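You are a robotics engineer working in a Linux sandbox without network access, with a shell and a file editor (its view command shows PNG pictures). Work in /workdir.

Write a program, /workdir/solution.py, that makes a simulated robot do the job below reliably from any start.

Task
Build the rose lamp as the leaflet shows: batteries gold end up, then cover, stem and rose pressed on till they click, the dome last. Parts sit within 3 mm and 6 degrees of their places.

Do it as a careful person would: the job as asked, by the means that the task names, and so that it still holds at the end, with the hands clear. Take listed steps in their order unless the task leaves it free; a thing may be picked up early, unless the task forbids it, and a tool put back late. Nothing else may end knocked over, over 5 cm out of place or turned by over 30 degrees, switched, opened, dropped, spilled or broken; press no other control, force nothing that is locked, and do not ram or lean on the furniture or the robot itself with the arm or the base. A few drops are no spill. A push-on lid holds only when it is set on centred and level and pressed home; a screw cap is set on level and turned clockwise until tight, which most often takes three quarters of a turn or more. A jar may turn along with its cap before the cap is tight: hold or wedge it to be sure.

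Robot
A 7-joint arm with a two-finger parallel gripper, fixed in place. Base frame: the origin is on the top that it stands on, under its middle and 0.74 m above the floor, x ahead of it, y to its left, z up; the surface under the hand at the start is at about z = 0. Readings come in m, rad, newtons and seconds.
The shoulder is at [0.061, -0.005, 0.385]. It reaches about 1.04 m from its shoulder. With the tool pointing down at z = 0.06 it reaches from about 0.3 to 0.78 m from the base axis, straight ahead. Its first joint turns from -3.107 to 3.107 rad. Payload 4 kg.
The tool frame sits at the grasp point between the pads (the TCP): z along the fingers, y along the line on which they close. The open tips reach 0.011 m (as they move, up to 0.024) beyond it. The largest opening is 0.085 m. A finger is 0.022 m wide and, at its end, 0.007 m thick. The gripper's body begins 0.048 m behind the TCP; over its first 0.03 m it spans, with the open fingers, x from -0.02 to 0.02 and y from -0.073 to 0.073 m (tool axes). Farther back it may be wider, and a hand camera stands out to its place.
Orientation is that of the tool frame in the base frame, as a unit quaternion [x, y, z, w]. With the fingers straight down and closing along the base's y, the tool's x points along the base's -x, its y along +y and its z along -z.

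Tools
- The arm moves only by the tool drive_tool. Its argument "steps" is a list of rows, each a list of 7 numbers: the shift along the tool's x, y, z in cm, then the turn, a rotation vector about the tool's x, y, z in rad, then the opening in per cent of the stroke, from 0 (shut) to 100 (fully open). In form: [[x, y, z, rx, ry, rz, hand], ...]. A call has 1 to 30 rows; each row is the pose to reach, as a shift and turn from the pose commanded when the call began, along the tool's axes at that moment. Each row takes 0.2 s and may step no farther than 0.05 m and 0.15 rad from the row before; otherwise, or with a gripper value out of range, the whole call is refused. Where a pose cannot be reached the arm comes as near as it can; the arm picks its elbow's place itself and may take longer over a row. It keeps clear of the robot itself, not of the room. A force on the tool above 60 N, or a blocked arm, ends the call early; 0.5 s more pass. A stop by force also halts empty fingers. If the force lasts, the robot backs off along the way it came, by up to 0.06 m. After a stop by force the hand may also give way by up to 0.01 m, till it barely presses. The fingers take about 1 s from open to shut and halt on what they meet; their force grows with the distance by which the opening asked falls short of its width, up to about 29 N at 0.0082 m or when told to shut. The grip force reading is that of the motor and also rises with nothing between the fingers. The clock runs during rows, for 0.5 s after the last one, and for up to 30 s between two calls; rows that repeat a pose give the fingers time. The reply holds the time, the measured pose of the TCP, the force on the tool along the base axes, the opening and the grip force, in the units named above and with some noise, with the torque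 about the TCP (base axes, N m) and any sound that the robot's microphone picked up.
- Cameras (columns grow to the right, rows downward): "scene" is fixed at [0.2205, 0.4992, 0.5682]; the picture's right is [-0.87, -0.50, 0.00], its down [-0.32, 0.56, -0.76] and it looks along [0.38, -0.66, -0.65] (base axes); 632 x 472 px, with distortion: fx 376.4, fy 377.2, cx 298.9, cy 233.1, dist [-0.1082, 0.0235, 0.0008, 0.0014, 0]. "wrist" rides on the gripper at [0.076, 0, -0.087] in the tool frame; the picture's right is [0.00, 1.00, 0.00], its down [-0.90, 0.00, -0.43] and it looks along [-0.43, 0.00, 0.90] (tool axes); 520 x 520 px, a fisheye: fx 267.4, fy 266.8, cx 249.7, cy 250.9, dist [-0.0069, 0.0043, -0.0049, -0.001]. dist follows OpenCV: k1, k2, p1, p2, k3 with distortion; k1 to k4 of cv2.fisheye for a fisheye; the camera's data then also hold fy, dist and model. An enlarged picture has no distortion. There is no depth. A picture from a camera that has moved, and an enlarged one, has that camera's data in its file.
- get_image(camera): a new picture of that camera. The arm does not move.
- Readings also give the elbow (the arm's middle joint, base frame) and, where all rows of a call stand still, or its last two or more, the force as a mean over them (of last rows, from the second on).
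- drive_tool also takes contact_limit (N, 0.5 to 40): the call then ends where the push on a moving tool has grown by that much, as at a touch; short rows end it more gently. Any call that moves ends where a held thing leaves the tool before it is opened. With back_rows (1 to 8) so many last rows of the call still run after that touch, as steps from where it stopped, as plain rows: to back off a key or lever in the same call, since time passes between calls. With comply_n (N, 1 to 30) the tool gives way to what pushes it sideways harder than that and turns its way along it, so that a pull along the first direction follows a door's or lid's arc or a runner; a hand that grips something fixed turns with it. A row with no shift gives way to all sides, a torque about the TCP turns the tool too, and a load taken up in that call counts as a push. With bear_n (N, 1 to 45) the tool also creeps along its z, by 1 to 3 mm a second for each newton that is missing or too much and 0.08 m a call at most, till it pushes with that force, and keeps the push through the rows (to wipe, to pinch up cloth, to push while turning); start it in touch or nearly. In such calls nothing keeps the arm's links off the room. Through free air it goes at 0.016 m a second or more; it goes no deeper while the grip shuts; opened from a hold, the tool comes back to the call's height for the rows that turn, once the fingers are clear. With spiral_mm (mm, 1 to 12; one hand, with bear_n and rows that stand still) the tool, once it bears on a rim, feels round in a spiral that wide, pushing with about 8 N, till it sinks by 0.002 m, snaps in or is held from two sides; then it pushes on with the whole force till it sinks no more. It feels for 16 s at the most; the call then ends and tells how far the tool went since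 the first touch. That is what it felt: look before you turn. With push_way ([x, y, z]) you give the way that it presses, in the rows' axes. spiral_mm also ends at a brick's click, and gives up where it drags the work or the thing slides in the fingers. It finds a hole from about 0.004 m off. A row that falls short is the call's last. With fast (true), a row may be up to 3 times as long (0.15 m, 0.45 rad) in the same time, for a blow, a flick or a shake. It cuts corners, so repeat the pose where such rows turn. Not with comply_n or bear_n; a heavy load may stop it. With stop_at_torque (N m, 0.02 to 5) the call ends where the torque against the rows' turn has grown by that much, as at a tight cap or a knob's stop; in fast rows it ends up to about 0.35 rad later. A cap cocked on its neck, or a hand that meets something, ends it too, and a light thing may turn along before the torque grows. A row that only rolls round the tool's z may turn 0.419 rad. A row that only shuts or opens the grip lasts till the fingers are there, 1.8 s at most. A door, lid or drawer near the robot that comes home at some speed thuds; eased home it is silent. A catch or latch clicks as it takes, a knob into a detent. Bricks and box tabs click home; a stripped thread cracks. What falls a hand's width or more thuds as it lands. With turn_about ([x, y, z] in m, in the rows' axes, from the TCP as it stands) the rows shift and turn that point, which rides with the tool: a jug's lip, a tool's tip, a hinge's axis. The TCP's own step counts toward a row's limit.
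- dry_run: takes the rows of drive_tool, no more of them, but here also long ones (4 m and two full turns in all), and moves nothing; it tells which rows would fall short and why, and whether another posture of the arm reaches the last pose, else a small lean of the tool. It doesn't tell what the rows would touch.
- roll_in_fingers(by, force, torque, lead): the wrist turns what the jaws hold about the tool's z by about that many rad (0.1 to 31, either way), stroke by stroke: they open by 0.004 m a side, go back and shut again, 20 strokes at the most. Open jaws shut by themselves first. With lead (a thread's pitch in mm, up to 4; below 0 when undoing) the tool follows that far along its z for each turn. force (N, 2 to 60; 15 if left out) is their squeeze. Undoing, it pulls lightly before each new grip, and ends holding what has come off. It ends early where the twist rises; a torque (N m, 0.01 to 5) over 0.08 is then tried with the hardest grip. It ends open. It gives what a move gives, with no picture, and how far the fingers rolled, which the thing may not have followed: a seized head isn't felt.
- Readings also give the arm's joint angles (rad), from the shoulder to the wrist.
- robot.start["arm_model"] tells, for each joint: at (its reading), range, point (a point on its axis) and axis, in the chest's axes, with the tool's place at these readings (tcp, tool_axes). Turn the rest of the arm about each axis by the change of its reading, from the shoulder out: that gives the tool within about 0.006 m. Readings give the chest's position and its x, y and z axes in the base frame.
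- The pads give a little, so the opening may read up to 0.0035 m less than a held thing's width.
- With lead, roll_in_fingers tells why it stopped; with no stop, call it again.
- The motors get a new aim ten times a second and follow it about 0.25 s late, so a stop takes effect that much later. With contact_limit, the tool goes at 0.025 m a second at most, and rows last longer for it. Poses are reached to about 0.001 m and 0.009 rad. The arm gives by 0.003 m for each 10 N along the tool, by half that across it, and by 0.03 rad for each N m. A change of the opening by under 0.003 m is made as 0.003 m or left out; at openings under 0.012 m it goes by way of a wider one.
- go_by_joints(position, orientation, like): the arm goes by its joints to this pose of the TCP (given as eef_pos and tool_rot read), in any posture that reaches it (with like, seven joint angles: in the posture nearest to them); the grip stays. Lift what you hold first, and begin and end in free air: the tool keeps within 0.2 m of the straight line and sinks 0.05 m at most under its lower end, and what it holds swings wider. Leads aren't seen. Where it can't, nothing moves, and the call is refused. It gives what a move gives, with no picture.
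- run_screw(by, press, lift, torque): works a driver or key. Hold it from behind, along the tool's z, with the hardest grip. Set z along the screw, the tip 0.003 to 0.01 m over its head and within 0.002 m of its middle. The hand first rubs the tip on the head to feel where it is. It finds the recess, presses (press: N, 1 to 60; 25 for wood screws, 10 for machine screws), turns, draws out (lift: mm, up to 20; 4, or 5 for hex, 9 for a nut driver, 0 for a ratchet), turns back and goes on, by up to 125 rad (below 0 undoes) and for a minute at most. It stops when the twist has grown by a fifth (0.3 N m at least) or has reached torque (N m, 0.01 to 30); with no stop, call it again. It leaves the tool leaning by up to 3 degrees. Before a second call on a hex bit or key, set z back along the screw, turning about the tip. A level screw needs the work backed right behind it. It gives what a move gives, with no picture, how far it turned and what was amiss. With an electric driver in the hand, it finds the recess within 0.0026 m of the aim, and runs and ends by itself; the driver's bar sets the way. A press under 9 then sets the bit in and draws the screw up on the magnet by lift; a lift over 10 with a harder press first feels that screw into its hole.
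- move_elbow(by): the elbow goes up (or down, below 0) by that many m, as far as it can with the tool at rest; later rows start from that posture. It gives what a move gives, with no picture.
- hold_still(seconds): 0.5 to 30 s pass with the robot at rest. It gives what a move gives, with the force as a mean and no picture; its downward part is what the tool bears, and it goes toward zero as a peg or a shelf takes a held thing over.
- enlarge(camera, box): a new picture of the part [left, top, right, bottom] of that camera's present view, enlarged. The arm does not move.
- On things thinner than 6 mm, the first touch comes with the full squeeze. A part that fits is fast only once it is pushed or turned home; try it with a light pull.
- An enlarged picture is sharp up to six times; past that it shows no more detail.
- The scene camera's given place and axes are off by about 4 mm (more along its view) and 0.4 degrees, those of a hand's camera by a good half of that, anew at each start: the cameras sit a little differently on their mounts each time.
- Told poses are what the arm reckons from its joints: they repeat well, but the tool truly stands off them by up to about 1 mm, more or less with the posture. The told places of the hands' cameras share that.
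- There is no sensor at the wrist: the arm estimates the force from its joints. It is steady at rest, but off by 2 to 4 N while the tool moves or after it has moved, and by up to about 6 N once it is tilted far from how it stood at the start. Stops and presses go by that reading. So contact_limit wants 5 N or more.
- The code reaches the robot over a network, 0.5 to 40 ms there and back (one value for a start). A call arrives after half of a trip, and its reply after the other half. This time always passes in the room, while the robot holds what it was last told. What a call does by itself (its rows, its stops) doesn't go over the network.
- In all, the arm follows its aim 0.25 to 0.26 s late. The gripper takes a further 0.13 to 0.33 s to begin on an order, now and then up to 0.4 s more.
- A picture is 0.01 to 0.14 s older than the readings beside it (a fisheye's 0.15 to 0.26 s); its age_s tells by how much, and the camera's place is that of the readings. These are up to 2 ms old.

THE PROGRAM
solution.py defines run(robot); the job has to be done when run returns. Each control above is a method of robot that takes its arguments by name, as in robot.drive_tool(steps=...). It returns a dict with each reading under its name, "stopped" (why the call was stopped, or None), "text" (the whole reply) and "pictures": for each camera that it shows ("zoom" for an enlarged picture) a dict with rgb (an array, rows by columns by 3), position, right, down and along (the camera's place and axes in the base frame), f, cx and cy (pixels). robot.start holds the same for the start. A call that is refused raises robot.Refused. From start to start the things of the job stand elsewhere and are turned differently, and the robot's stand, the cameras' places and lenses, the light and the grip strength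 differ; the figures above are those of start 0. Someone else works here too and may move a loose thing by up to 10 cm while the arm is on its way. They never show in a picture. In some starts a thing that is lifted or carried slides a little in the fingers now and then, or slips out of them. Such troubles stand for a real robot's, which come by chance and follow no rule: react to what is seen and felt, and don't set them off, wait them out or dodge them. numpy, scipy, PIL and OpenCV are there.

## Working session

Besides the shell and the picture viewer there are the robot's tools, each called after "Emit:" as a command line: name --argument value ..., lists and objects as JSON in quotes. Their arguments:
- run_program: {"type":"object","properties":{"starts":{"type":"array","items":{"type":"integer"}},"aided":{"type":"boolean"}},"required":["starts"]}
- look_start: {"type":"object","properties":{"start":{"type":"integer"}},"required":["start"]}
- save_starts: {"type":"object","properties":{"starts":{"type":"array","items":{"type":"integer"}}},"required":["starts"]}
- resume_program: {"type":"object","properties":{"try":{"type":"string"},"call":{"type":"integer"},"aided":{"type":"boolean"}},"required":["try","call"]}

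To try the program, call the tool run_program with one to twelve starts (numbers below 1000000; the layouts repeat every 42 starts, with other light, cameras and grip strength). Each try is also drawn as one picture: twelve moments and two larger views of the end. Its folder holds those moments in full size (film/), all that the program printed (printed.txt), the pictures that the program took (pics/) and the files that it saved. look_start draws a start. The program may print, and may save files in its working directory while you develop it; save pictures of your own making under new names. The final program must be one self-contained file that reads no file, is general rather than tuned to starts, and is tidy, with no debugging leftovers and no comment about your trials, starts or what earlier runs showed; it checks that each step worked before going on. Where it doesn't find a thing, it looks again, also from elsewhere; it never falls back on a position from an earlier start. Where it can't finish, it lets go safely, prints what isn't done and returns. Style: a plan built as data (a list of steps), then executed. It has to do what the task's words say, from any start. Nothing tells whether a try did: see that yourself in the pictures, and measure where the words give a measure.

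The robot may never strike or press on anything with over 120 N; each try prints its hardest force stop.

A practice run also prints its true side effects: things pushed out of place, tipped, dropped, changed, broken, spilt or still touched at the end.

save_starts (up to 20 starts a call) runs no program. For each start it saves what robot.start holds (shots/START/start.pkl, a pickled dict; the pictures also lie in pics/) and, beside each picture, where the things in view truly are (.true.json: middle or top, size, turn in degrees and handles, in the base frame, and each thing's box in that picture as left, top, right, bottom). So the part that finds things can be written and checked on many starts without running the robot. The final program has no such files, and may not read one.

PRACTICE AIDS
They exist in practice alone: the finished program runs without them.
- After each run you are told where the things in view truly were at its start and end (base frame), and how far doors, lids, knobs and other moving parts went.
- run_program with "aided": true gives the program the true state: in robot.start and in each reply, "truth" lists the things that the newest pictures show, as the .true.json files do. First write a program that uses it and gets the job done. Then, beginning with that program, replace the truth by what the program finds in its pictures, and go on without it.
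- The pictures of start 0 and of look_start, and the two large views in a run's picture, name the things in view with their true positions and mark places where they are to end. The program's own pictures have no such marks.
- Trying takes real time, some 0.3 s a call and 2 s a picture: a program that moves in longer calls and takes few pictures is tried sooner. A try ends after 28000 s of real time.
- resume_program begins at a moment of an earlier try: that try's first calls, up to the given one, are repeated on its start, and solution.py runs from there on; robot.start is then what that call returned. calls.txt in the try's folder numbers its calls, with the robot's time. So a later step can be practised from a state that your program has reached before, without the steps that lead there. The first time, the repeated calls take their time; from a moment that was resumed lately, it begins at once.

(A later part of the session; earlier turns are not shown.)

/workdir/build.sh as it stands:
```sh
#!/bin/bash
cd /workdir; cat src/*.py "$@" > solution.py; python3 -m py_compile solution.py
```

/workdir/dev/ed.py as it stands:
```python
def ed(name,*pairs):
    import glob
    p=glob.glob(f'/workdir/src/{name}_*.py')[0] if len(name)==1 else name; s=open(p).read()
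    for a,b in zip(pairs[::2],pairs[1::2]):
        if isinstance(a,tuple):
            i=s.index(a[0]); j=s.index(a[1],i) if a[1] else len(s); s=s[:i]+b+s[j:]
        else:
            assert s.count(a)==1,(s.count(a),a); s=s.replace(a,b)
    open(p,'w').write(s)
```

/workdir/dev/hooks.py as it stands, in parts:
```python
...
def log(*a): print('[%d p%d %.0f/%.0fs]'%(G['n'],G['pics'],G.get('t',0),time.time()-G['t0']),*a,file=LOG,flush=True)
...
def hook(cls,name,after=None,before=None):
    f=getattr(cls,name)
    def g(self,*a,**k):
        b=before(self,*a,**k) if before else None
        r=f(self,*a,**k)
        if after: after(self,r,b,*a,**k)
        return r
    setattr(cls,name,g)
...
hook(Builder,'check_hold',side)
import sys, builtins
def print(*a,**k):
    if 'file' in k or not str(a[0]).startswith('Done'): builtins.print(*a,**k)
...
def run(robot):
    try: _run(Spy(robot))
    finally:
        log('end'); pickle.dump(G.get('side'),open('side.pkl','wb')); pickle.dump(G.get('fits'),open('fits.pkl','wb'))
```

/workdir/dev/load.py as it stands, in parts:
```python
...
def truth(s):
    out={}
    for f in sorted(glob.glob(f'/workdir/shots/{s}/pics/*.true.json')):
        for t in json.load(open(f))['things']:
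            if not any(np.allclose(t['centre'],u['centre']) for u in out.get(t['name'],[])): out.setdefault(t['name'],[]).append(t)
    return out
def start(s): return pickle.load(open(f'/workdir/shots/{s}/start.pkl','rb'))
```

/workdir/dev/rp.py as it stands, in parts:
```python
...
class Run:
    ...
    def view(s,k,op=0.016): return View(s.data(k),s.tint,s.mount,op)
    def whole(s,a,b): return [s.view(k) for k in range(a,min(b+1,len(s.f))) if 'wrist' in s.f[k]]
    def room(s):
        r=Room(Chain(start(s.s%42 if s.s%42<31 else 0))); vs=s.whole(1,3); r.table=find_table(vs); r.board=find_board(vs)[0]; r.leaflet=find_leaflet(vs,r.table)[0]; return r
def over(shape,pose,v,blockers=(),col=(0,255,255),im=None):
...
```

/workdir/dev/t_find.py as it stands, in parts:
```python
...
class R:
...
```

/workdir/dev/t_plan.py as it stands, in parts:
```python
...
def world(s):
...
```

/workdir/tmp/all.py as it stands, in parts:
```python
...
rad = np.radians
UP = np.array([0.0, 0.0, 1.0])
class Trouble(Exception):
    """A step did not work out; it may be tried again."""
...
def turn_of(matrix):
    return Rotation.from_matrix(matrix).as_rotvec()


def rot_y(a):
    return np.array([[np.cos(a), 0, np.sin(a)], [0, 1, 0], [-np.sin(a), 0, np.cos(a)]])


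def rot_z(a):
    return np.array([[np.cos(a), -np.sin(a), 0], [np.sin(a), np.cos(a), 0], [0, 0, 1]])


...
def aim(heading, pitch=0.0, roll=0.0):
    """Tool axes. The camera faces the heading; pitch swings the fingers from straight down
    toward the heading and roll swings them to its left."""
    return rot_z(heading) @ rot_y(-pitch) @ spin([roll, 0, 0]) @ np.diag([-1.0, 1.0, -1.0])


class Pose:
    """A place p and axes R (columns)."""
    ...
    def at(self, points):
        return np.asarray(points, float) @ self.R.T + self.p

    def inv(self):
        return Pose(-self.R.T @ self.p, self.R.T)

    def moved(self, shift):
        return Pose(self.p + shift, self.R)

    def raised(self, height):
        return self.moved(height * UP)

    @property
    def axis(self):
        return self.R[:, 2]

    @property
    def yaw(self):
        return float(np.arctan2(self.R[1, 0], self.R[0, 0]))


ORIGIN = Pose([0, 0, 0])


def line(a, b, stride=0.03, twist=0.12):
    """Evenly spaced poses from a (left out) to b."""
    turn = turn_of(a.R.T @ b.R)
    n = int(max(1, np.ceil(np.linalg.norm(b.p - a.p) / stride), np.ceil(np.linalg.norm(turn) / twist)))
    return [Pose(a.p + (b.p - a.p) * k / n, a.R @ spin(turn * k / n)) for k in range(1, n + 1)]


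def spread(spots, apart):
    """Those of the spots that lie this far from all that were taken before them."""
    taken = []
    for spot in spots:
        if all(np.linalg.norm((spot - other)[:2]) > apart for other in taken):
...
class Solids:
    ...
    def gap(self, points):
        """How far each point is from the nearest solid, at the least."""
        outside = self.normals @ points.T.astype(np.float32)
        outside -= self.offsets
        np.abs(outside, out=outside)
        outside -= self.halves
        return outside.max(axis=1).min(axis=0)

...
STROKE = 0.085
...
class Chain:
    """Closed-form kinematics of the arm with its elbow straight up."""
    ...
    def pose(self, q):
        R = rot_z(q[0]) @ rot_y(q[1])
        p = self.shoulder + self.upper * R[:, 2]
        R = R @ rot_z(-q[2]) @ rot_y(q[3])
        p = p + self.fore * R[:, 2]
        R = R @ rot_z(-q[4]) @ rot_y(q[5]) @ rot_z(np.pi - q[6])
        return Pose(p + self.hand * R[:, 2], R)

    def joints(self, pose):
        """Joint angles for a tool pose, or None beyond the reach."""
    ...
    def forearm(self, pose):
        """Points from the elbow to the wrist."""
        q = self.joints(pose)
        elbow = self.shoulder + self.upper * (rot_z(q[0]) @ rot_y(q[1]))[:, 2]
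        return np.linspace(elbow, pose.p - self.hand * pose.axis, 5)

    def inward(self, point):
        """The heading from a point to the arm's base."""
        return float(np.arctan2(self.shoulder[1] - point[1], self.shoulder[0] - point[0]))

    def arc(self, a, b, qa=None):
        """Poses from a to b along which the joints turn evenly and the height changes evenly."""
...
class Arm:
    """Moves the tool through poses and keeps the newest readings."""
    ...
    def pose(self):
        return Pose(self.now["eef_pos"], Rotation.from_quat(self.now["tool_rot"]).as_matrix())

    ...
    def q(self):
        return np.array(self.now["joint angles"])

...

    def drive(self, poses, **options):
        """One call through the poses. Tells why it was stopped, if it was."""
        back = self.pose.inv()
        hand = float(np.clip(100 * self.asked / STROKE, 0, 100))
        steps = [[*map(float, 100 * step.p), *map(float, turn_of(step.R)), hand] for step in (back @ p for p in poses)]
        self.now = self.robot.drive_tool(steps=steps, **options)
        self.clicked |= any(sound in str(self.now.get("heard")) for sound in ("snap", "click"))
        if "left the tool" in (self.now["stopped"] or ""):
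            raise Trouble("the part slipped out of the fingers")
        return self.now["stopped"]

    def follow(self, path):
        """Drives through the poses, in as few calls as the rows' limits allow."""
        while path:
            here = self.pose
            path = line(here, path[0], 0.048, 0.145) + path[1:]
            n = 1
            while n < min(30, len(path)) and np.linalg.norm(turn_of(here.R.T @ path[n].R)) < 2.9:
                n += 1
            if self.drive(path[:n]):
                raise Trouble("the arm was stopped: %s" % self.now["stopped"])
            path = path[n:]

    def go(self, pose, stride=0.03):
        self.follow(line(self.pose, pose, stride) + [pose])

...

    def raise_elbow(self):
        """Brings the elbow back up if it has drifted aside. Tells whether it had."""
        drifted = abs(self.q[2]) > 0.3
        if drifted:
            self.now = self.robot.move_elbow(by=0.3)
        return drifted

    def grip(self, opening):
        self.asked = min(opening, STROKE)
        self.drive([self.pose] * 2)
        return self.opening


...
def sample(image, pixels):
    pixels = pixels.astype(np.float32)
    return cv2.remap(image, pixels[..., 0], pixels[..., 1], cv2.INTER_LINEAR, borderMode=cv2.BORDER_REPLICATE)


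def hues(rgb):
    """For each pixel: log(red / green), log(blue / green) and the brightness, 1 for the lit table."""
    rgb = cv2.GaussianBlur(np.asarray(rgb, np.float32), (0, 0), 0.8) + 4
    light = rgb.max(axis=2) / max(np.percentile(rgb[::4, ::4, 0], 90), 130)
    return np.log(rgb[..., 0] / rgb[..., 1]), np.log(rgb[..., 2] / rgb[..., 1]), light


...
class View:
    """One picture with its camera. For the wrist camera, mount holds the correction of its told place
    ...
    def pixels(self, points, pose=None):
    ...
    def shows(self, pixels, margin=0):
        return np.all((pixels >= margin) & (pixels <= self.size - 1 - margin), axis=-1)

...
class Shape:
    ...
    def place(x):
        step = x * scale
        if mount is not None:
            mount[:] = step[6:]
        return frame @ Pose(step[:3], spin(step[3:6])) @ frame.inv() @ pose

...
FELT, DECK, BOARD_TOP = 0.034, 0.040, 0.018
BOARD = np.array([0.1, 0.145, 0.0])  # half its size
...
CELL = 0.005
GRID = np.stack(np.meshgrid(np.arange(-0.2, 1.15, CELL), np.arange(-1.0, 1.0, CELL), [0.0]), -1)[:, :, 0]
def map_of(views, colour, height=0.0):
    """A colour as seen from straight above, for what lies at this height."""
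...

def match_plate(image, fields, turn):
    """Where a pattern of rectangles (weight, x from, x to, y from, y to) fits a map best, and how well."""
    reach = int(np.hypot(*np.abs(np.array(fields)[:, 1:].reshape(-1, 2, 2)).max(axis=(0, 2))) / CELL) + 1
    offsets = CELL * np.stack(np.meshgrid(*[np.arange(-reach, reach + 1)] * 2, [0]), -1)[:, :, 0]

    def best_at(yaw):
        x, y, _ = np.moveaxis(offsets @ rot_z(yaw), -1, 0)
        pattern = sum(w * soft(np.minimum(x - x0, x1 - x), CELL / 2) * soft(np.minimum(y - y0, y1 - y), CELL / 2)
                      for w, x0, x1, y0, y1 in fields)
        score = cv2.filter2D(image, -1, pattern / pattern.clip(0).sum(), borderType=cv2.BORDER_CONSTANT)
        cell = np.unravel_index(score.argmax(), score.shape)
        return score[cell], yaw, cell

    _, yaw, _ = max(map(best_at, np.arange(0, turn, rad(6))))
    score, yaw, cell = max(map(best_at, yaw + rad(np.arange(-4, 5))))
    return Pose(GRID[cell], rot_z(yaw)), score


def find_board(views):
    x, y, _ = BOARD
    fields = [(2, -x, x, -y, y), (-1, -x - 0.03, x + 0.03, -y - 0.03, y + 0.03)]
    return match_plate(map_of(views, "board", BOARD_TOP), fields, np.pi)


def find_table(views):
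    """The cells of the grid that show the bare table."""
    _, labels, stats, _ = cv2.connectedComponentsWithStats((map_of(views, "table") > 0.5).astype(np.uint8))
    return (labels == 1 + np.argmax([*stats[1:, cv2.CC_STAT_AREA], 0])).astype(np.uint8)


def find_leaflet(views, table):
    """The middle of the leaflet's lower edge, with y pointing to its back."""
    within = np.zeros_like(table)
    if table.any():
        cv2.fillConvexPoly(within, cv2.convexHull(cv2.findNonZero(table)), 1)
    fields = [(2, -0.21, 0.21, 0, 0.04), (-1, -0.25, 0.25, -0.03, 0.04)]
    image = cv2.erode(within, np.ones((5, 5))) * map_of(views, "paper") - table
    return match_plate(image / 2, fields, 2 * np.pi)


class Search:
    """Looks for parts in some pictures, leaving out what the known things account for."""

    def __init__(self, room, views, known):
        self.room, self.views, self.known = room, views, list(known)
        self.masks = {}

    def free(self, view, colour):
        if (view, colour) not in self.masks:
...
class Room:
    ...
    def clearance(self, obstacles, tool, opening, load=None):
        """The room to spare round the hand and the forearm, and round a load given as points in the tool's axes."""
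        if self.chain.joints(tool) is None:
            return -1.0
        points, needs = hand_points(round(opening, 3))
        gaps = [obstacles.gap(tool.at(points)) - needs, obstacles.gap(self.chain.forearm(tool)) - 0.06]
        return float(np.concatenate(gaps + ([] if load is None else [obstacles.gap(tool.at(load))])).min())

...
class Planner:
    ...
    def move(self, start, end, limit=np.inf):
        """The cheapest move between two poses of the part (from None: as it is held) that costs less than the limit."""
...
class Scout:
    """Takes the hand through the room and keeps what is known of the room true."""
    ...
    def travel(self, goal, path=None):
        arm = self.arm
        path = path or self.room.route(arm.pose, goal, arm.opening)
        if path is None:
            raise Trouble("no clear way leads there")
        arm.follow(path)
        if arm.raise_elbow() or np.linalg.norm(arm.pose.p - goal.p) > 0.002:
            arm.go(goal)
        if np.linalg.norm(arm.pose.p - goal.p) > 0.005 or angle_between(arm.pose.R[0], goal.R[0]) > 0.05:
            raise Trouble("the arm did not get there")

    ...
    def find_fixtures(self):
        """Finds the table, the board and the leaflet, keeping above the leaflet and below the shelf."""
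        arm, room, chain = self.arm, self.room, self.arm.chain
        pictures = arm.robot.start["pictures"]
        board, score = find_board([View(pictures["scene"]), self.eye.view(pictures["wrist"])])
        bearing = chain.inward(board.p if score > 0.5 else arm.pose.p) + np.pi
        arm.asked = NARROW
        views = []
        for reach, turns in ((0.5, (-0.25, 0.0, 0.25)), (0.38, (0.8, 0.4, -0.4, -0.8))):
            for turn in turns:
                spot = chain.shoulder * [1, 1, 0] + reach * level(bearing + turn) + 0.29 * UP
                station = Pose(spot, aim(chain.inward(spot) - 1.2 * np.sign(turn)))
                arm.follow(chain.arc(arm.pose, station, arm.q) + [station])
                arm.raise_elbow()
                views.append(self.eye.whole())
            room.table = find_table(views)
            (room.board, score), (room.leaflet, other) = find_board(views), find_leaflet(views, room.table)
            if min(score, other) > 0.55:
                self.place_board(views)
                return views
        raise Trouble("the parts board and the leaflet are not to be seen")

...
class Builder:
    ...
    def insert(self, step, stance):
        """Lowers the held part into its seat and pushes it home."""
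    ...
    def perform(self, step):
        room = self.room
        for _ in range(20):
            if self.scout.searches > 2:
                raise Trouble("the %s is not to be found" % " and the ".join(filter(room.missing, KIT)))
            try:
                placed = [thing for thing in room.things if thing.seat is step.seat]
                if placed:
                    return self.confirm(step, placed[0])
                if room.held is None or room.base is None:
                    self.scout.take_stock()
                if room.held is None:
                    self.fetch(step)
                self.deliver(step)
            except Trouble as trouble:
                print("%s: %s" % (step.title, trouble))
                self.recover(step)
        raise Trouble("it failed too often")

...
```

View /workdir/tmp/a.png

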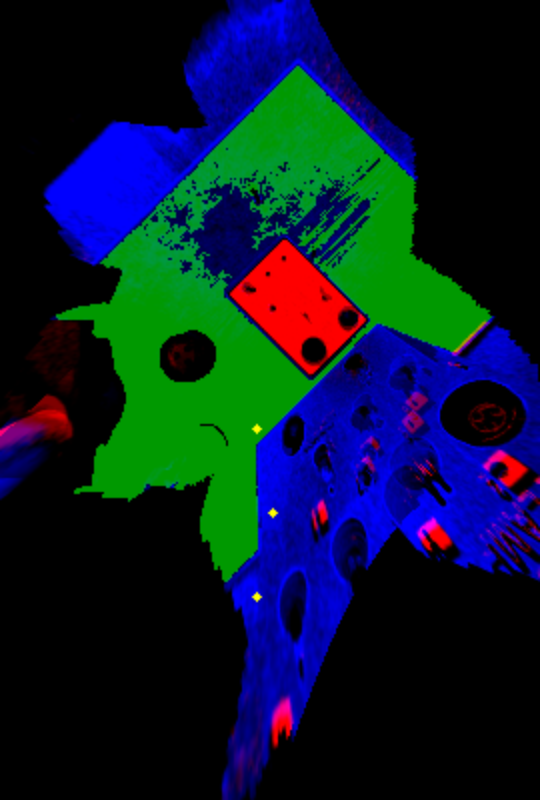

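```bash
cd /workdir && cat > dev/e7.py <<'EOF'

def run(robot):
    np.set_printoptions(precision=3,suppress=True,linewidth=170)
    arm=Arm(robot); ch=arm.chain; arm.asked=0.016
    def show(tag):
        e=np.array(arm.now['elbow']); e0=ch.forearm(arm.pose)[0]
        print(tag,'q3 %.2f'%arm.q[2],'off',1000*(e-e0).round(3),'t %.1f'%arm.now['t'],'p',arm.pose.p)
    def go(goal,tag=''):
        arm.follow(ch.arc(arm.pose,goal,arm.q)+[goal]); show(tag)
    def up(by=0.3):
        arm.now=robot.move_elbow(by=by); show('   up')
    def gj():
        arm.now=robot.go_by_joints(position=list(arm.now['eef_pos']),orientation=list(arm.now['tool_rot']),like=[float(x) for x in ch.joints(arm.pose)]); show('   gj'); print('     ',arm.now['text'][:150].replace('\n',' '))
    P=np.array([0.45,0.25,0.27]); h=ch.inward(P)
    go(Pose(P,aim(h)),'start'); up()
    go(Pose(P,aim(h+2)),'turn'); up(); up(); up(0.02); gj()
    go(Pose(P,rot_z(h)@rot_y(0.4)@aim(-1)),'lean'); up(); up(); up(0.02); gj()
    go(Pose(P,rot_z(h)@rot_y(-0.4)@aim(2)),'lean-'); gj()
    go(Pose(P,rot_z(h)@rot_y(-0.4)@aim(1)),'lean-'); gj()
EOF
./build.sh dev/e7.py
```

```text
(no output)
```

Emit:
run_program --starts '[6]' --aided true

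```text
start 6: the program ran to its end; ended at 38 s after 18 calls; force stops 0; side effects: none; picture: runs/018_start6/film.png
truly, at the start (base frame, m): lamp base middle [0.383, 0.169, 0.02], turned -13.0 degrees; battery middle [0.505, 0.424, 0.025], turned 17.0 degrees; battery middle [0.653, 0.447, 0.025], turned 87.0 degrees; battery middle [0.812, 0.329, 0.025], turned -24.0 degrees; leaf pick middle [0.705, 0.276, 0.042], turned -135.0 degrees; leaf pick middle [0.662, 0.234, 0.042], turned -135.0 degrees; lamp dome middle [0.43, -0.076, 0.072], turned 127.0 degrees; battery cover middle [0.68, 0.152, 0.037], turned -135.0 degrees; light stem middle [0.581, 0.251, 0.029], turned -135.0 degrees; lamp rose middle [0.672, 0.329, 0.038], turned -148.0 degrees; rose lamp leaflet middle [0.773, 0.016, 0.133], turned -136.0 degrees; lamp parts board middle [0.641, 0.255, 0.009], turned -135.0 degrees
truly, at the end (base frame, m): lamp base middle [0.383, 0.169, 0.02], turned -13.0 degrees; battery middle [0.505, 0.424, 0.025], turned 17.0 degrees; battery middle [0.653, 0.447, 0.025], turned 87.0 degrees; battery middle [0.812, 0.329, 0.025], turned -24.0 degrees; leaf pick middle [0.705, 0.276, 0.042], turned -135.0 degrees; leaf pick middle [0.662, 0.234, 0.042], turned -135.0 degrees; lamp dome middle [0.43, -0.076, 0.072], turned 127.0 degrees; battery cover middle [0.68, 0.152, 0.037], turned -135.0 degrees; light stem middle [0.581, 0.251, 0.029], turned -135.0 degrees; lamp rose middle [0.672, 0.329, 0.038], turned -148.0 degrees; lamp parts board middle [0.641, 0.255, 0.009], turned -135.0 degrees; rose lamp leaflet middle [0.773, 0.016, 0.133], turned -136.0 degrees
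start q3 -0.30 off [ 27. -40.  -4.] t 5.2 p [0.45  0.25  0.271]
   up q3 -0.30 off [ 27. -40.  -4.] t 6.0 p [0.45 0.25 0.27]
turn q3 -0.84 off [  83. -103.  -32.] t 10.0 p [0.45 0.25 0.27]
   up q3 -0.43 off [ 38. -54.  -7.] t 11.6 p [0.45 0.25 0.27]
   up q3 -0.19 off [ 18. -27.  -1.] t 12.8 p [0.45 0.25 0.27]
   up q3 -0.19 off [ 18. -27.  -1.] t 13.7 p [0.45 0.25 0.27]
   gj q3 -0.04 off [  6. -10.  -0.] t 14.8 p [0.45 0.25 0.27]
      t: 14.8 eef_pos: [0.4501, 0.2498, 0.2697] tool_rot: [0.284, 0.959, -0.001, 0.003] contact_force: [1.1, -0.3, -0.2] torque: [-0.08, 0.29, -0.05] openin
lean q3 0.65 off [-33.  57.  -6.] t 20.9 p [0.45 0.25 0.27]
   up q3 0.39 off [-18.  29.  -2.] t 22.3 p [0.45  0.25  0.271]
   up q3 0.39 off [-18.  30.  -2.] t 23.1 p [0.45 0.25 0.27]
   up q3 0.39 off [-18.  30.  -2.] t 23.9 p [0.45 0.25 0.27]
   gj q3 0.02 off [ 2. -4.  0.] t 25.7 p [0.45  0.249 0.271]
      t: 25.7 eef_pos: [0.4495, 0.2494, 0.2707] tool_rot: [0.958, -0.207, 0.143, -0.138] contact_force: [-0.1, 0.3, -1.0] torque: [-0.08, -0.09, -0.27] open
lean- q3 -0.74 off [ 71. -93. -35.] t 31.8 p [0.451 0.25  0.27 ]
   gj q3 -0.04 off [  6. -11.  -0.] t 34.3 p [0.451 0.251 0.27 ]
      t: 34.3 eef_pos: [0.4509, 0.2506, 0.2696] tool_rot: [0.277, 0.94, -0.15, -0.131] contact_force: [0.1, 0.6, 1.2] torque: [-0.1, -0.06, 0.02] opening: 0
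lean- q3 0.22 off [-14.  23.  -2.] t 36.7 p [0.45  0.249 0.27 ]
   gj q3 -0.02 off [ 5. -7. -0.] t 38.0 p [0.45  0.249 0.27 ]
      t: 38.0 eef_pos: [0.4495, 0.2495, 0.2697] tool_rot: [0.694, 0.692, -0.194, -0.043] contact_force: [1.4, 0.9, 0.4] torque: [-0.19, 0.23, -0.09] opening
```

```bash
cd /workdir && ./build.sh && cd dev && cat > t_el.py <<'EOF'
from t_plan import *
ch=Chain(start(6))
def jac(q):
    a=ch.pose(q); return np.column_stack([np.r_[(b.p-a.p),turn_of(b.R@a.R.T)]/1e-5 for b in (ch.pose(q+1e-5*e) for e in np.eye(7))])
def ik(q,P):
    for _ in range(8):
        a=ch.pose(q); q=q+np.linalg.pinv(jac(q))@np.r_[P.p-a.p,turn_of(P.R@a.R.T)]
    return q
def elbow(q): return ch.shoulder+ch.upper*(rot_z(q[0])@rot_y(q[1]))[:,2]
for P,lean in (([0.45,0.25,0.27],0),([0.45,0.25,0.15],0.4),([0.45,0.25,0.15],-0.4),([0.33,0.1,0.2],0),([0.7,0.2,0.15],-0.3)):
  P=np.array(P); h=ch.inward(P); q=ch.joints(Pose(P,rot_z(h)@rot_y(lean)@aim(0))); out=''
  for t in np.arange(0.1,3.01,0.1):
    T=Pose(P,rot_z(h)@rot_y(lean)@aim(t)); q=ik(q,T)
    if round(t*10)%10==0:
        q0=ch.joints(T); out+='  q3 %.2f off %.0f dev %.1f'%(q[2],1000*np.linalg.norm(elbow(q)-elbow(q0)),1000*np.linalg.norm(ch.pose((q+q0)/2).p-P))
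  print(P,lean,out)
for s in range(31):
    t=truth(s)
    if 'rose lamp leaflet' in t and 'battery cover' in t:
        r=world(s); L=t['rose lamp leaflet'][0]; print(s,'%.0f'%(-1000*r.leaflet.inv().at(r.chain.shoulder)[1]),end='; ')
EOF
python3 t_el.py
```

```text
[0.45 0.25 0.27] 0   q3 -0.25 off 35 dev 1.5  q3 -0.51 off 73 dev 6.6  q3 -0.77 off 116 dev 16.4
[0.45 0.25 0.15] 0.4   q3 0.06 off 11 dev 0.6  q3 0.16 off 29 dev 4.3  q3 0.41 off 75 dev 16.9
[0.45 0.25 0.15] -0.4   q3 -0.27 off 48 dev 2.4  q3 -0.53 off 96 dev 9.5  q3 -0.78 off 144 dev 20.9
[0.33 0.1  0.2 ] 0   q3 -0.27 off 30 dev 1.3  q3 -0.55 off 65 dev 6.0  q3 -0.84 off 108 dev 16.3Traceback (most recent call last):
  File "/workdir/dev/t_el.py", line 13, in <module>
    T=Pose(P,rot_z(h)@rot_y(lean)@aim(t)); q=ik(q,T)
                                             ~~^^^^^
  File "/workdir/dev/t_el.py", line 7, in ik
    a=ch.pose(q); q=q+np.linalg.pinv(jac(q))@np.r_[P.p-a.p,turn_of(P.R@a.R.T)]
  File "/workdir/tmp/all.py", line 222, in pose
    R = rot_z(q[0]) @ rot_y(q[1])
              ~^^^
TypeError: 'NoneType' object is not subscriptable
```

```bash
cd /workdir && cat > dev/e7.py <<'EOF'

def run(robot):
    np.set_printoptions(precision=3,suppress=True,linewidth=170)
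    s=Scout(robot); arm=s.arm; ch=arm.chain; s.find_fixtures(); L=s.room.leaflet.inv()
    print('shoulder',L.at(ch.shoulder))
    def gj():
        arm.now=robot.go_by_joints(position=list(arm.now['eef_pos']),orientation=list(arm.now['tool_rot']),like=[float(x) for x in ch.joints(arm.pose)])
    for P in ([0.425,0.165,0.2],[0.33,0.04,0.2],[0.52,0.24,0.2]):
        P=np.array(P); h=ch.inward(P)
        for t in (-1.0,-2.4):
            arm.follow(ch.arc(arm.pose,Pose(P,aim(h+t)),arm.q)); gj()
        print('nominal',L.at(ch.forearm(arm.pose)[0]),L.at(arm.now['elbow']))
        try:
            for t in np.arange(-2.2,2.5,0.2): arm.follow([Pose(P,aim(h+t))])
            print('free',L.at(arm.now['elbow']))
        except Trouble as e: print(t,e,L.at(arm.now['elbow']),arm.q)
        arm.follow(line(arm.pose,Pose(P,aim(h+t-1)))); gj()
EOF
./build.sh dev/e7.py
```

```text
(no output)
```

Emit:
run_program --starts '[16]' --aided true

```text
start 16: the program ran to its end; ended at 119 s after 92 calls; force stops 0; side effects: none; picture: runs/019_start16/film.png
truly, at the start (base frame, m): lamp base middle [0.424, 0.159, 0.02], turned -44.0 degrees; battery middle [0.542, 0.515, 0.025], turned 81.0 degrees; battery middle [0.593, 0.502, 0.025], turned 129.0 degrees; battery middle [0.667, 0.428, 0.025], turned -18.0 degrees; leaf pick middle [0.64, 0.357, 0.042], turned -135.0 degrees; leaf pick middle [0.598, 0.315, 0.042], turned -135.0 degrees; lamp dome middle [0.319, 0.033, 0.072], turned 40.0 degrees; battery cover middle [0.615, 0.233, 0.037], turned -135.0 degrees; light stem middle [0.516, 0.332, 0.029], turned -135.0 degrees; lamp rose middle [0.722, 0.39, 0.02], turned 0.0 degrees
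truly, at the end (base frame, m): lamp base middle [0.424, 0.159, 0.02], turned -44.0 degrees; battery middle [0.542, 0.515, 0.025], turned 81.0 degrees; battery middle [0.593, 0.502, 0.025], turned 129.0 degrees; battery middle [0.667, 0.428, 0.025], turned -18.0 degrees; leaf pick middle [0.64, 0.357, 0.042], turned -135.0 degrees; leaf pick middle [0.598, 0.315, 0.042], turned -135.0 degrees; lamp dome middle [0.319, 0.033, 0.072], turned 40.0 degrees; battery cover middle [0.615, 0.233, 0.037], turned -135.0 degrees; light stem middle [0.516, 0.332, 0.029], turned -135.0 degrees; lamp rose middle [0.722, 0.39, 0.02], turned 0.0 degrees; lamp parts board middle [0.576, 0.336, 0.009], turned -135.0 degrees; rose lamp leaflet middle [0.705, 0.093, 0.133], turned -134.0 degrees
shoulder [ 0.524 -0.297  0.385]
nominal [ 0.333 -0.226  0.753] [ 0.334 -0.225  0.753]
1.2000000000000028 the arm was stopped: stopped in row 2: the arm was blocked (upper arm on something outside); the commanded pose is now the measured one [ 0.377 -0.087  0.719] [-0.147  0.663 -0.871  1.934  0.696  0.857  0.461]
nominal [ 0.424 -0.223  0.787] [ 0.427 -0.219  0.787]
1.8000000000000034 the arm was stopped: stopped in row 2: the arm was blocked (upper arm on something outside); the commanded pose is now the measured one [ 0.51  -0.074  0.741] [-0.686  0.574 -1.164  2.327  0.862  0.75   0.812]
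nominal [ 0.263 -0.216  0.706] [ 0.263 -0.215  0.706]
free [ 0.299 -0.021  0.61 ]
```

```bash
cd /workdir && cat > tmp/e.py <<'EOF'
import sys; sys.path.insert(0,'/workdir/dev')
from ed import ed
ed('b',
('''    def drive(self, poses, **options):''','''    def follow(self'''),
'''    @property
    def stray(self):
        """How far the elbow is from its highest place."""
        if self.chain.joints(self.pose) is None:
            return 0.0
        return np.linalg.norm(self.now["elbow"] - self.chain.forearm(self.pose)[0])

    def take(self, reply):
        """Keeps the readings of a move. Tells why it was stopped, if it was."""
        self.now = reply
        self.clicked |= any(sound in str(reply.get("heard")) for sound in ("snap", "click"))
        if "left the tool" in (reply["stopped"] or ""):
            raise Trouble("the part slipped out of the fingers")
        return reply["stopped"]

    def drive(self, poses, **options):
        """One call through the poses."""
        back = self.pose.inv()
        hand = float(np.clip(100 * self.asked / STROKE, 0, 100))
        steps = [[*map(float, 100 * step.p), *map(float, turn_of(step.R)), hand] for step in (back @ p for p in poses)]
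        return self.take(self.robot.drive_tool(steps=steps, **options))

''',
'''    def go(self, pose, stride=0.03):''','''    def sweep(self, path):
        """Follows a path that turns the tool in free air only. The elbow strays as the tool turns, and is
        brought back up before it can come near anything."""
        done, stray = 0, self.stray
        for k, (pose, after) in enumerate(zip(path, path[1:]), 1):
            turn = np.linalg.norm(turn_of(pose.R.T @ after.R))
            stray += 0.045 * turn
            if turn > 0.001 and stray > 0.07:
                self.follow(path[done:k])
                self.raise_elbow()
                done, stray = k, self.stray + 0.045 * turn
        self.follow(path[done:])

    def go(self, pose, stride=0.03):''',
('''    def raise_elbow(self):''','''    def grip(self'''),
'''    def raise_elbow(self):
        """Brings the elbow back up. The tool swings by a few millimetres meanwhile."""
        if self.stray > 0.08:
            self.take(self.robot.move_elbow(by=0.3))
        if self.stray > 0.025:
            self.take(self.robot.go_by_joints(position=self.now["eef_pos"], orientation=self.now["tool_rot"],
                                              like=[float(x) for x in self.chain.joints(self.pose)]))

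''')
ed('g','obstacles.gap(self.chain.forearm(tool)) - 0.06]','obstacles.gap(self.chain.forearm(tool)) - np.linspace(0.13, 0.06, 5)]')
ed('i','''        arm.follow(path)
        if arm.raise_elbow() or np.linalg.norm(arm.pose.p - goal.p) > 0.002:''','''        arm.sweep(path)
        if np.linalg.norm(arm.pose.p - goal.p) > 0.002:''',
'''                arm.follow(chain.arc(arm.pose, station, arm.q) + [station])
                arm.raise_elbow()
''','''                arm.sweep(chain.arc(arm.pose, station, arm.q) + [station])
''',
'''            (room.board, score), (room.leaflet, other) = find_board(views), find_leaflet(views, room.table)
''','''            room.board, score = find_board(views)
            room.leaflet, other = find_leaflet(views, room.table, room.board)
''')
ed('f','def match_plate(image, fields, turn):','def match_plate(image, fields, yaws):',
'max(map(best_at, np.arange(0, turn, rad(6))))','max(map(best_at, yaws))',
'fields, np.pi)','fields, rad(np.arange(0, 180, 6)))',
('''def find_table(views):''','''class Search'''),
'''def find_table(views):
    """The cells of the grid that belong to the table's top."""
    wood = cv2.morphologyEx((map_of(views, "table") > 0.5).astype(np.uint8), cv2.MORPH_CLOSE, np.ones((3, 3)))
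    borders, _ = cv2.findContours(wood, cv2.RETR_EXTERNAL, cv2.CHAIN_APPROX_NONE)
    return cv2.fillPoly(np.zeros_like(wood), sorted(borders, key=cv2.contourArea)[-1:], 1)


def find_leaflet(views, table, board):
    """The middle of the leaflet's lower edge, with y pointing to its back. It stands at one end of the board."""
    within = np.zeros_like(table)
    if table.any():
        cv2.fillConvexPoly(within, cv2.convexHull(cv2.findNonZero(table)), 1)
    within = cv2.erode(within, np.ones((5, 5))) * (np.linalg.norm(GRID - board.p, axis=2) < 0.5)
    fields = [(2, -0.21, 0.21, 0, 0.04), (-1, -0.25, 0.25, -0.03, 0.04)]
    image = np.where(table, -1, within * map_of(views, "paper")).astype(np.float32)
    return match_plate(image / 2, fields, board.yaw + rad([-6, 0, 6, 174, 180, 186]))


''')
ed('j','            except Trouble as trouble:','            except (Trouble, self.arm.robot.Refused) as trouble:')
ed('/workdir/dev/rp.py','find_leaflet(vs,r.table)','find_leaflet(vs,r.table,r.board)')
ed('/workdir/dev/hooks.py',"            o={a:b","            if 'elbow' in r and 'arm' in G:\n                A=G['arm']; old=A.now; A.now=r; G['stray']=max(G.get('stray',0),A.stray); A.now=old\n            o={a:b",
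"import sys, builtins","hook(Arm,'__init__',lambda s,r,b,robot: G.update(arm=s))\nimport sys, builtins","log('end');","log('end stray %.3f'%G.get('stray',0));")
EOF
python3 tmp/e.py && ./build.sh dev/hooks.py && cd dev && cat > t_lft.py <<'EOF'
from rp import *
import sys
ims=[]
for d in sorted(glob.glob('/workdir/runs/01[2-6]*')):
    R=Run(d.split('/')[-1]); vs=R.whole(1,3); t=find_table(vs); B,sb=find_board(vs); P,s=find_leaflet(vs,t,B); print(d[-11:],'%.2f %.2f'%(sb,s),(1000*(B.inv()@P).p).round(),'%.0f'%np.degrees((B.inv()@P).yaw))
    im=np.ascontiguousarray((np.dstack([map_of(vs,'paper'),t*0.6,map_of(vs,'board',BOARD_TOP)])*255).astype(np.uint8))
    for a in ([-.21,0,0],[.21,0,0],[0,0.04,0]):
        p=P.at(a); cv2.circle(im,(int((p[0]+0.2)/CELL),int((p[1]+1)/CELL)),4,(0,255,255),-1)
    ims.append(cv2.resize(im[::-1],None,fx=0.6,fy=0.6,interpolation=cv2.INTER_AREA))
while len(ims)%8: ims.append(ims[0]*0)
cv2.imwrite('/workdir/tmp/a.png',np.vstack([np.hstack(ims[i:i+8]) for i in range(0,len(ims),8)]))
EOF
python3 t_lft.py
```

```text
/012_start8 0.89 0.89 [ -99. -170.    0.] 180
/013_start0 0.84 0.89 [-103. -166.    0.] 180
013_start20 0.89 0.87 [ -99. -170.    0.] 180
013_start23 0.89 0.87 [-106. -170.    0.] 180
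/013_start3 0.82 0.88 [-120. -170.    0.] 180
/014_start0 0.84 0.89 [-110. -166.    0.] 180
/014_start1 0.87 0.88 [ -86. -166.    0.] -178
/014_start2 0.83 0.87 [-103. -166.    0.] 180
014_start20 0.89 0.87 [ -99. -170.    0.] 180
014_start23 0.89 0.87 [-106. -170.    0.] 180
014_start28 0.86 0.89 [ -95. -166.    0.] 180
/015_start4 0.86 0.84 [ -90. -165.    0.] 180
/015_start5 0.87 0.89 [-110. -165.    0.] 180
016_start10 0.90 0.65 [ -85. -160.    0.] 180
016_start11 0.87 0.77 [-113. -170.    0.] 180
016_start12 0.84 0.89 [-103. -166.    0.] 180
016_start13 0.89 0.88 [-113. -170.    0.] 179
016_start14 0.87 0.89 [-106. -170.    0.] 180
016_start15 0.85 0.86 [ -71. -170.    0.] -179
016_start16 0.89 0.87 [ -81. -166.    0.] -179
/016_start4 0.86 0.85 [ -90. -165.    0.] 180
/016_start5 0.87 0.89 [-110. -165.    0.] 180
/016_start6 0.84 0.88 [ -74. -166.    0.] 179
/016_start7 0.86 0.88 [ -80. -160.    0.] 180
/016_start9 0.88 0.87 [ -92. -170.    0.] 180
```

View /workdir/tmp/a.png

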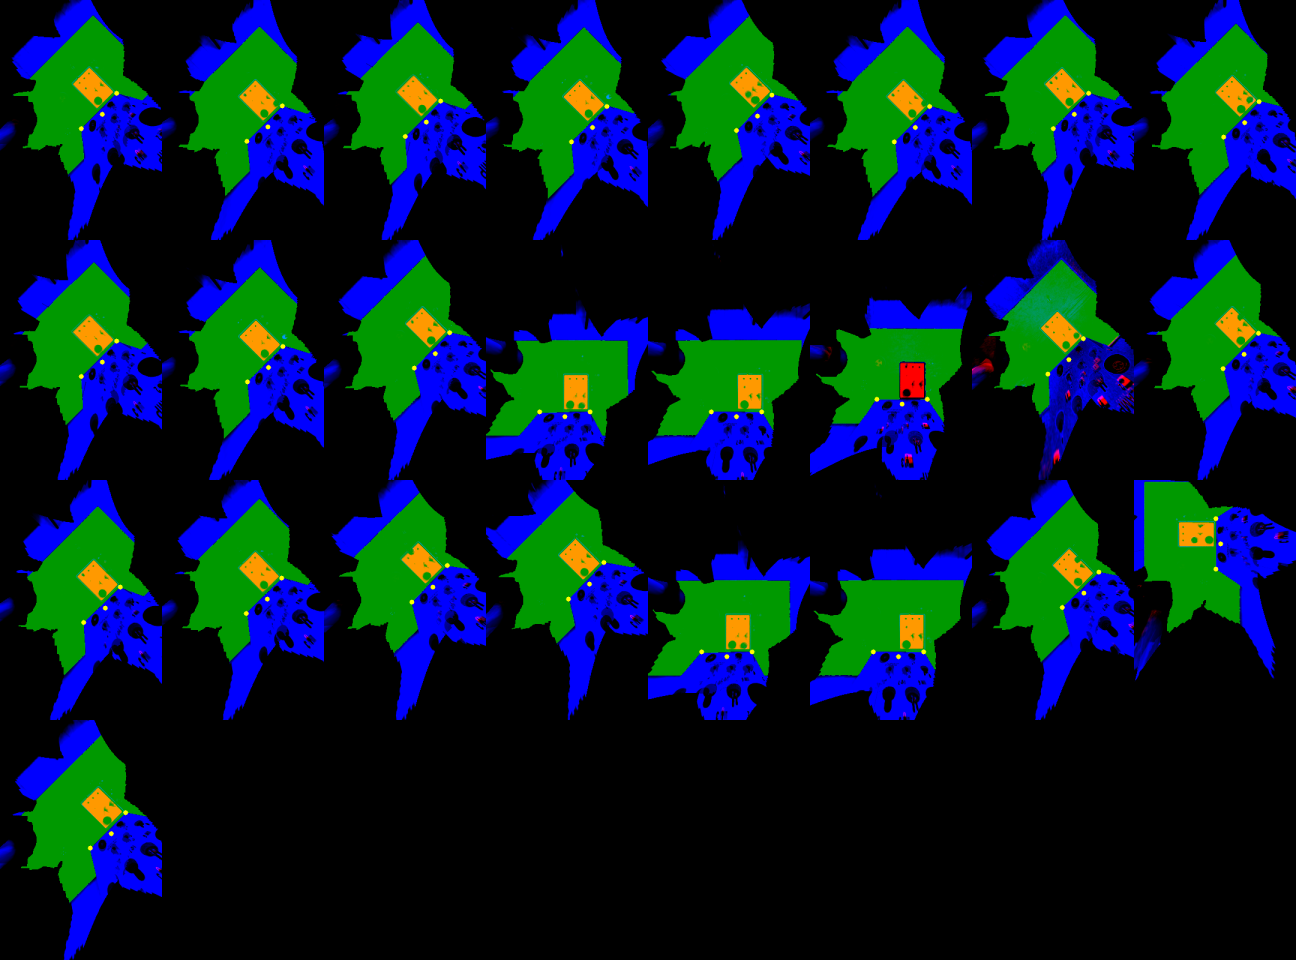

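```bash
cd /workdir/dev && cat > t_tint.py <<'EOF'
from rp import *
def t2(rgb):
    a,b,l=hues(rgb); t=np.zeros(2)
    for _ in range(4):
        w=(np.abs(a-0.12-t[0])<0.11)&(np.abs(a-b-0.37-t[0]+t[1])<0.13)&(l>0.7)
        t=np.array([np.median(a[w])-0.12,np.median(b[w])+0.25])
    return t,w.mean()
for d in sorted(glob.glob('/workdir/runs/01[46]*')):
    R=Run(d.split('/')[-1]); vs=R.whole(1,3); B,_=find_board(vs); P,_=find_leaflet(vs,find_table(vs),B)
    v=vs[1]; a,b,l=hues(v.rgb)
    def col(pts):
        px=v.pixels(pts)[None]; return '%5.2f %5.2f %4.2f'%(np.median(sample(a,px))-R.tint[0],np.median(sample(b,px))-R.tint[1],np.median(sample(l,px)))
    g=np.random.rand(300,3)
    t,w=t2(R.view(0).rgb)
    print(d[-7:],'tint %5.2f %5.2f'%R.tint,'it %5.2f %5.2f'%tuple(t),'p2 %5.2f %5.2f'%tuple(t2(v.rgb)[0]),'| board',col(B.at((g*2-1)*BOARD+BOARD_TOP*UP)),'| paper',col(P.at(g*[.3,.02,0]+[-.15,0.004,0])),'| table',col(B.at(g*[.1,.25,0]+[.11,-.1,0])),'red90',np.percentile(v.rgb[::4,::4,0],90))
EOF
python3 t_tint.py
```

```text
_start0 tint -0.01  0.03 it -0.01  0.03 p2 -0.01  0.03 | board -0.06 -0.00 0.70 | paper  0.03 -0.09 0.74 | table  0.12 -0.24 0.99 red90 207.0
_start1 tint  0.01  0.00 it  0.01  0.00 p2  0.00  0.02 | board -0.06  0.01 0.67 | paper  0.03 -0.08 0.71 | table  0.12 -0.23 0.93 red90 213.0
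_start2 tint  0.00  0.05 it  0.00  0.05 p2  0.00  0.05 | board -0.06  0.00 0.69 | paper  0.04 -0.09 0.74 | table  0.12 -0.25 0.94 red90 220.0
start20 tint -0.04  0.03 it -0.04  0.03 p2 -0.04  0.04 | board -0.06 -0.00 0.73 | paper  0.04 -0.09 0.77 | table  0.12 -0.24 0.92 red90 179.0
start23 tint  0.02  0.00 it  0.02  0.00 p2  0.02  0.01 | board -0.06  0.00 0.66 | paper  0.04 -0.08 0.69 | table  0.12 -0.24 0.92 red90 231.0
start28 tint -0.01  0.03 it -0.01  0.03 p2 -0.01  0.03 | board -0.06  0.01 0.72 | paper  0.04 -0.08 0.76 | table  0.12 -0.24 0.93 red90 194.0
start10 tint -0.07  0.03 it -0.08  0.07 p2 -0.08  0.07 | board -0.08  0.04 0.77 | paper  0.02 -0.05 0.68 | table  0.11 -0.22 0.88 red90 177.0
start11 tint -0.07  0.04 it -0.10  0.08 p2 -0.11  0.10 | board -0.10  0.06 0.80 | paper  0.00 -0.04 0.79 | table  0.08 -0.19 0.93 red90 180.0
start12 tint  0.03 -0.01 it  0.03 -0.01 p2  0.03  0.00 | board -0.06  0.02 0.63 | paper  0.03 -0.07 0.72 | table  0.12 -0.24 0.91 red90 189.0
start13 tint  0.03 -0.02 it  0.03 -0.02 p2  0.02 -0.01 | board -0.06  0.01 0.64 | paper  0.03 -0.08 0.74 | table  0.12 -0.24 0.92 red90 213.0
start14 tint  0.02  0.02 it  0.02  0.02 p2  0.02  0.02 | board -0.07  0.00 0.67 | paper  0.03 -0.09 0.75 | table  0.12 -0.25 0.94 red90 189.0
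start15 tint  0.05 -0.02 it  0.05 -0.02 p2  0.04 -0.01 | board -0.06  0.01 0.66 | paper  0.03 -0.07 0.74 | table  0.11 -0.23 0.94 red90 224.0
start16 tint -0.02  0.02 it -0.02  0.02 p2 -0.02  0.03 | board -0.07  0.01 0.69 | paper  0.03 -0.07 0.70 | table  0.12 -0.22 0.88 red90 188.0
_start4 tint  0.02  0.00 it  0.02  0.00 p2  0.02  0.00 | board -0.06 -0.00 0.66 | paper  0.04 -0.09 0.68 | table  0.12 -0.25 0.93 red90 210.0
_start5 tint  0.03  0.00 it  0.03  0.00 p2  0.03  0.00 | board -0.06 -0.00 0.65 | paper  0.04 -0.09 0.74 | table  0.12 -0.25 0.95 red90 218.0
_start6 tint -0.02  0.03 it -0.02  0.03 p2 -0.02  0.04 | board -0.07  0.01 0.67 | paper  0.03 -0.08 0.75 | table  0.12 -0.24 0.89 red90 184.0
_start7 tint -0.00  0.00 it -0.00  0.00 p2 -0.01  0.02 | board -0.07  0.02 0.68 | paper  0.03 -0.07 0.71 | table  0.12 -0.24 0.94 red90 150.0
_start9 tint -0.00  0.00 it -0.00  0.00 p2 -0.00  0.01 | board -0.06  0.00 0.67 | paper  0.03 -0.09 0.73 | table  0.12 -0.24 0.89 red90 196.0
```

```bash
cd /workdir && cat > tmp/e.py <<'EOF'
import sys; sys.path.insert(0,'/workdir/dev')
from ed import ed
ed('c',('''    wood = (a > 0.02)''','''# How much a pixel looks like a colour, from'''),
'''    tint = (0.0, 0.0)
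    for _ in range(5):
        red, blue = a - 0.12 - tint[0], b + 0.25 - tint[1]
        wood = (np.abs(red) < 0.14) & (np.abs(red - blue) < 0.15) & (light > 0.7)
        if wood.sum() > 200:
            tint = (np.median(a[wood]) - 0.12, np.median(b[wood]) + 0.25)
    return tint


''')
ed('f','''    image = np.where(table, -1, within * map_of(views, "paper")).astype(np.float32)
''','''    under = np.all(np.abs(board.inv().at(GRID)[..., :2]) < BOARD[:2], axis=2)
    image = np.where(table | under, -1, within * map_of(views, "paper")).astype(np.float32)
''')
EOF
python3 tmp/e.py && ./build.sh dev/hooks.py && cd dev && cat > t_tint.py <<'EOF'
from t_plan import *
for s in range(31):
    try: r=world(s)
    except Exception: continue
    out='%2d'%s
    for cam in ('wrist','scene'):
        v=View(start(s)['pictures'][cam]); a,b,l=hues(v.rgb); g=np.random.rand(300,3)
        px=v.pixels(r.board.at((g*2-1)*BOARD+BOARD_TOP*UP)); ok=v.shows(px); px=px[ok][None]
        out+=' | %5.2f %5.2f'%v.tint
        if ok.sum()>20: out+=' board %5.2f %5.2f'%(np.median(sample(a,px))-v.tint[0],np.median(sample(b,px))-v.tint[1])
    print(out)
EOF
python3 t_tint.py; python3 t_lft.py | awk '{print $2,$3}' | tr '\n' ';'
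```

```text
 0 | -0.01  0.03 board -0.06  0.00 |  0.01  0.03 board -0.08  0.02
 1 |  0.01  0.00 board -0.06  0.01 |  0.06 -0.04 board -0.07  0.03
 2 |  0.00  0.05 board -0.06  0.00 | -0.00  0.00 board -0.07  0.02
 3 |  0.02  0.00 board -0.06  0.01 |  0.04 -0.06 board -0.08  0.04
 4 |  0.02  0.00 board -0.06 -0.00 |  0.01 -0.02 board -0.07  0.02
 5 |  0.03  0.00 board -0.05 -0.07 | -0.02  0.02 board -0.06 -0.00
 6 | -0.02  0.03 board -0.07  0.01 | -0.01  0.01 board -0.08  0.03
 7 | -0.00  0.00 board -0.07  0.02 | -0.03  0.02 board -0.07  0.02
 8 | -0.00  0.02 board -0.06  0.01 |  0.02  0.00 board -0.08  0.04
 9 | -0.00  0.00 board -0.06  0.00 |  0.01 -0.02 board -0.07  0.03
10 | -0.08  0.07 board -0.05 -0.03 |  0.03 -0.03 board -0.08  0.04
11 | -0.10  0.08 board -0.07  0.01 | -0.01 -0.00 board -0.08  0.03
12 |  0.03 -0.01 board -0.06  0.02 | -0.02 -0.02 board -0.08  0.04
13 |  0.03 -0.02 board -0.06 -0.01 |  0.02 -0.04 board -0.07  0.02
14 |  0.02  0.02 board -0.07  0.00 |  0.04 -0.03 board -0.08  0.03
15 |  0.05 -0.02 board -0.06  0.01 |  0.06 -0.05 board -0.07  0.03
16 | -0.02  0.02 board -0.06  0.01 | -0.03 -0.01 board -0.07  0.03
17 | -0.00 -0.00 board -0.07  0.04 |  0.02 -0.01 board -0.07  0.02
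18 | -0.00 -0.01 board -0.07  0.03 |  0.03 -0.02 board -0.08  0.03
19 | -0.00  0.01 board -0.06  0.01 |  0.05 -0.03 board -0.08  0.03
20 | -0.04  0.03 board -0.07 -0.00 |  0.03 -0.02 board -0.08  0.03
21 |  0.02 -0.02 board -0.06  0.02 |  0.05 -0.05 board -0.07  0.03
22 |  0.03  0.00 board -0.06  0.00 |  0.08 -0.03 board -0.07  0.02
23 |  0.02  0.00 board -0.06  0.00 |  0.03  0.02 board -0.07  0.02
24 | -0.05  0.05 board -0.06  0.01 | -0.00  0.02 board -0.07  0.03
25 |  0.04 -0.02 board -0.06  0.01 |  0.01 -0.02 board -0.07  0.03
26 | -0.01  0.01 board -0.06  0.01 |  0.05 -0.02 board -0.07  0.02
27 |  0.03 -0.03 board -0.06  0.00 |  0.03 -0.05 board -0.07  0.02
28 | -0.01  0.03 board -0.06  0.01 |  0.01 -0.01 board -0.07  0.03
29 |  0.01  0.02 board -0.06  0.02 |  0.00  0.01 board -0.08  0.03
30 |  0.01  0.01 board -0.06 -0.00 |  0.01 -0.01 board -0.08  0.03
0.89 0.89;0.84 0.89;0.89 0.87;0.89 0.87;0.82 0.88;0.84 0.89;0.87 0.88;0.83 0.87;0.89 0.87;0.89 0.87;0.86 0.89;0.86 0.84;0.87 0.89;0.89 0.74;0.86 0.88;0.84 0.89;0.89 0.88;0.87 0.89;0.85 0.86;0.89 0.87;0.86 0.85;0.87 0.89;0.84 0.88;0.86 0.88;0.88 0.87;
```

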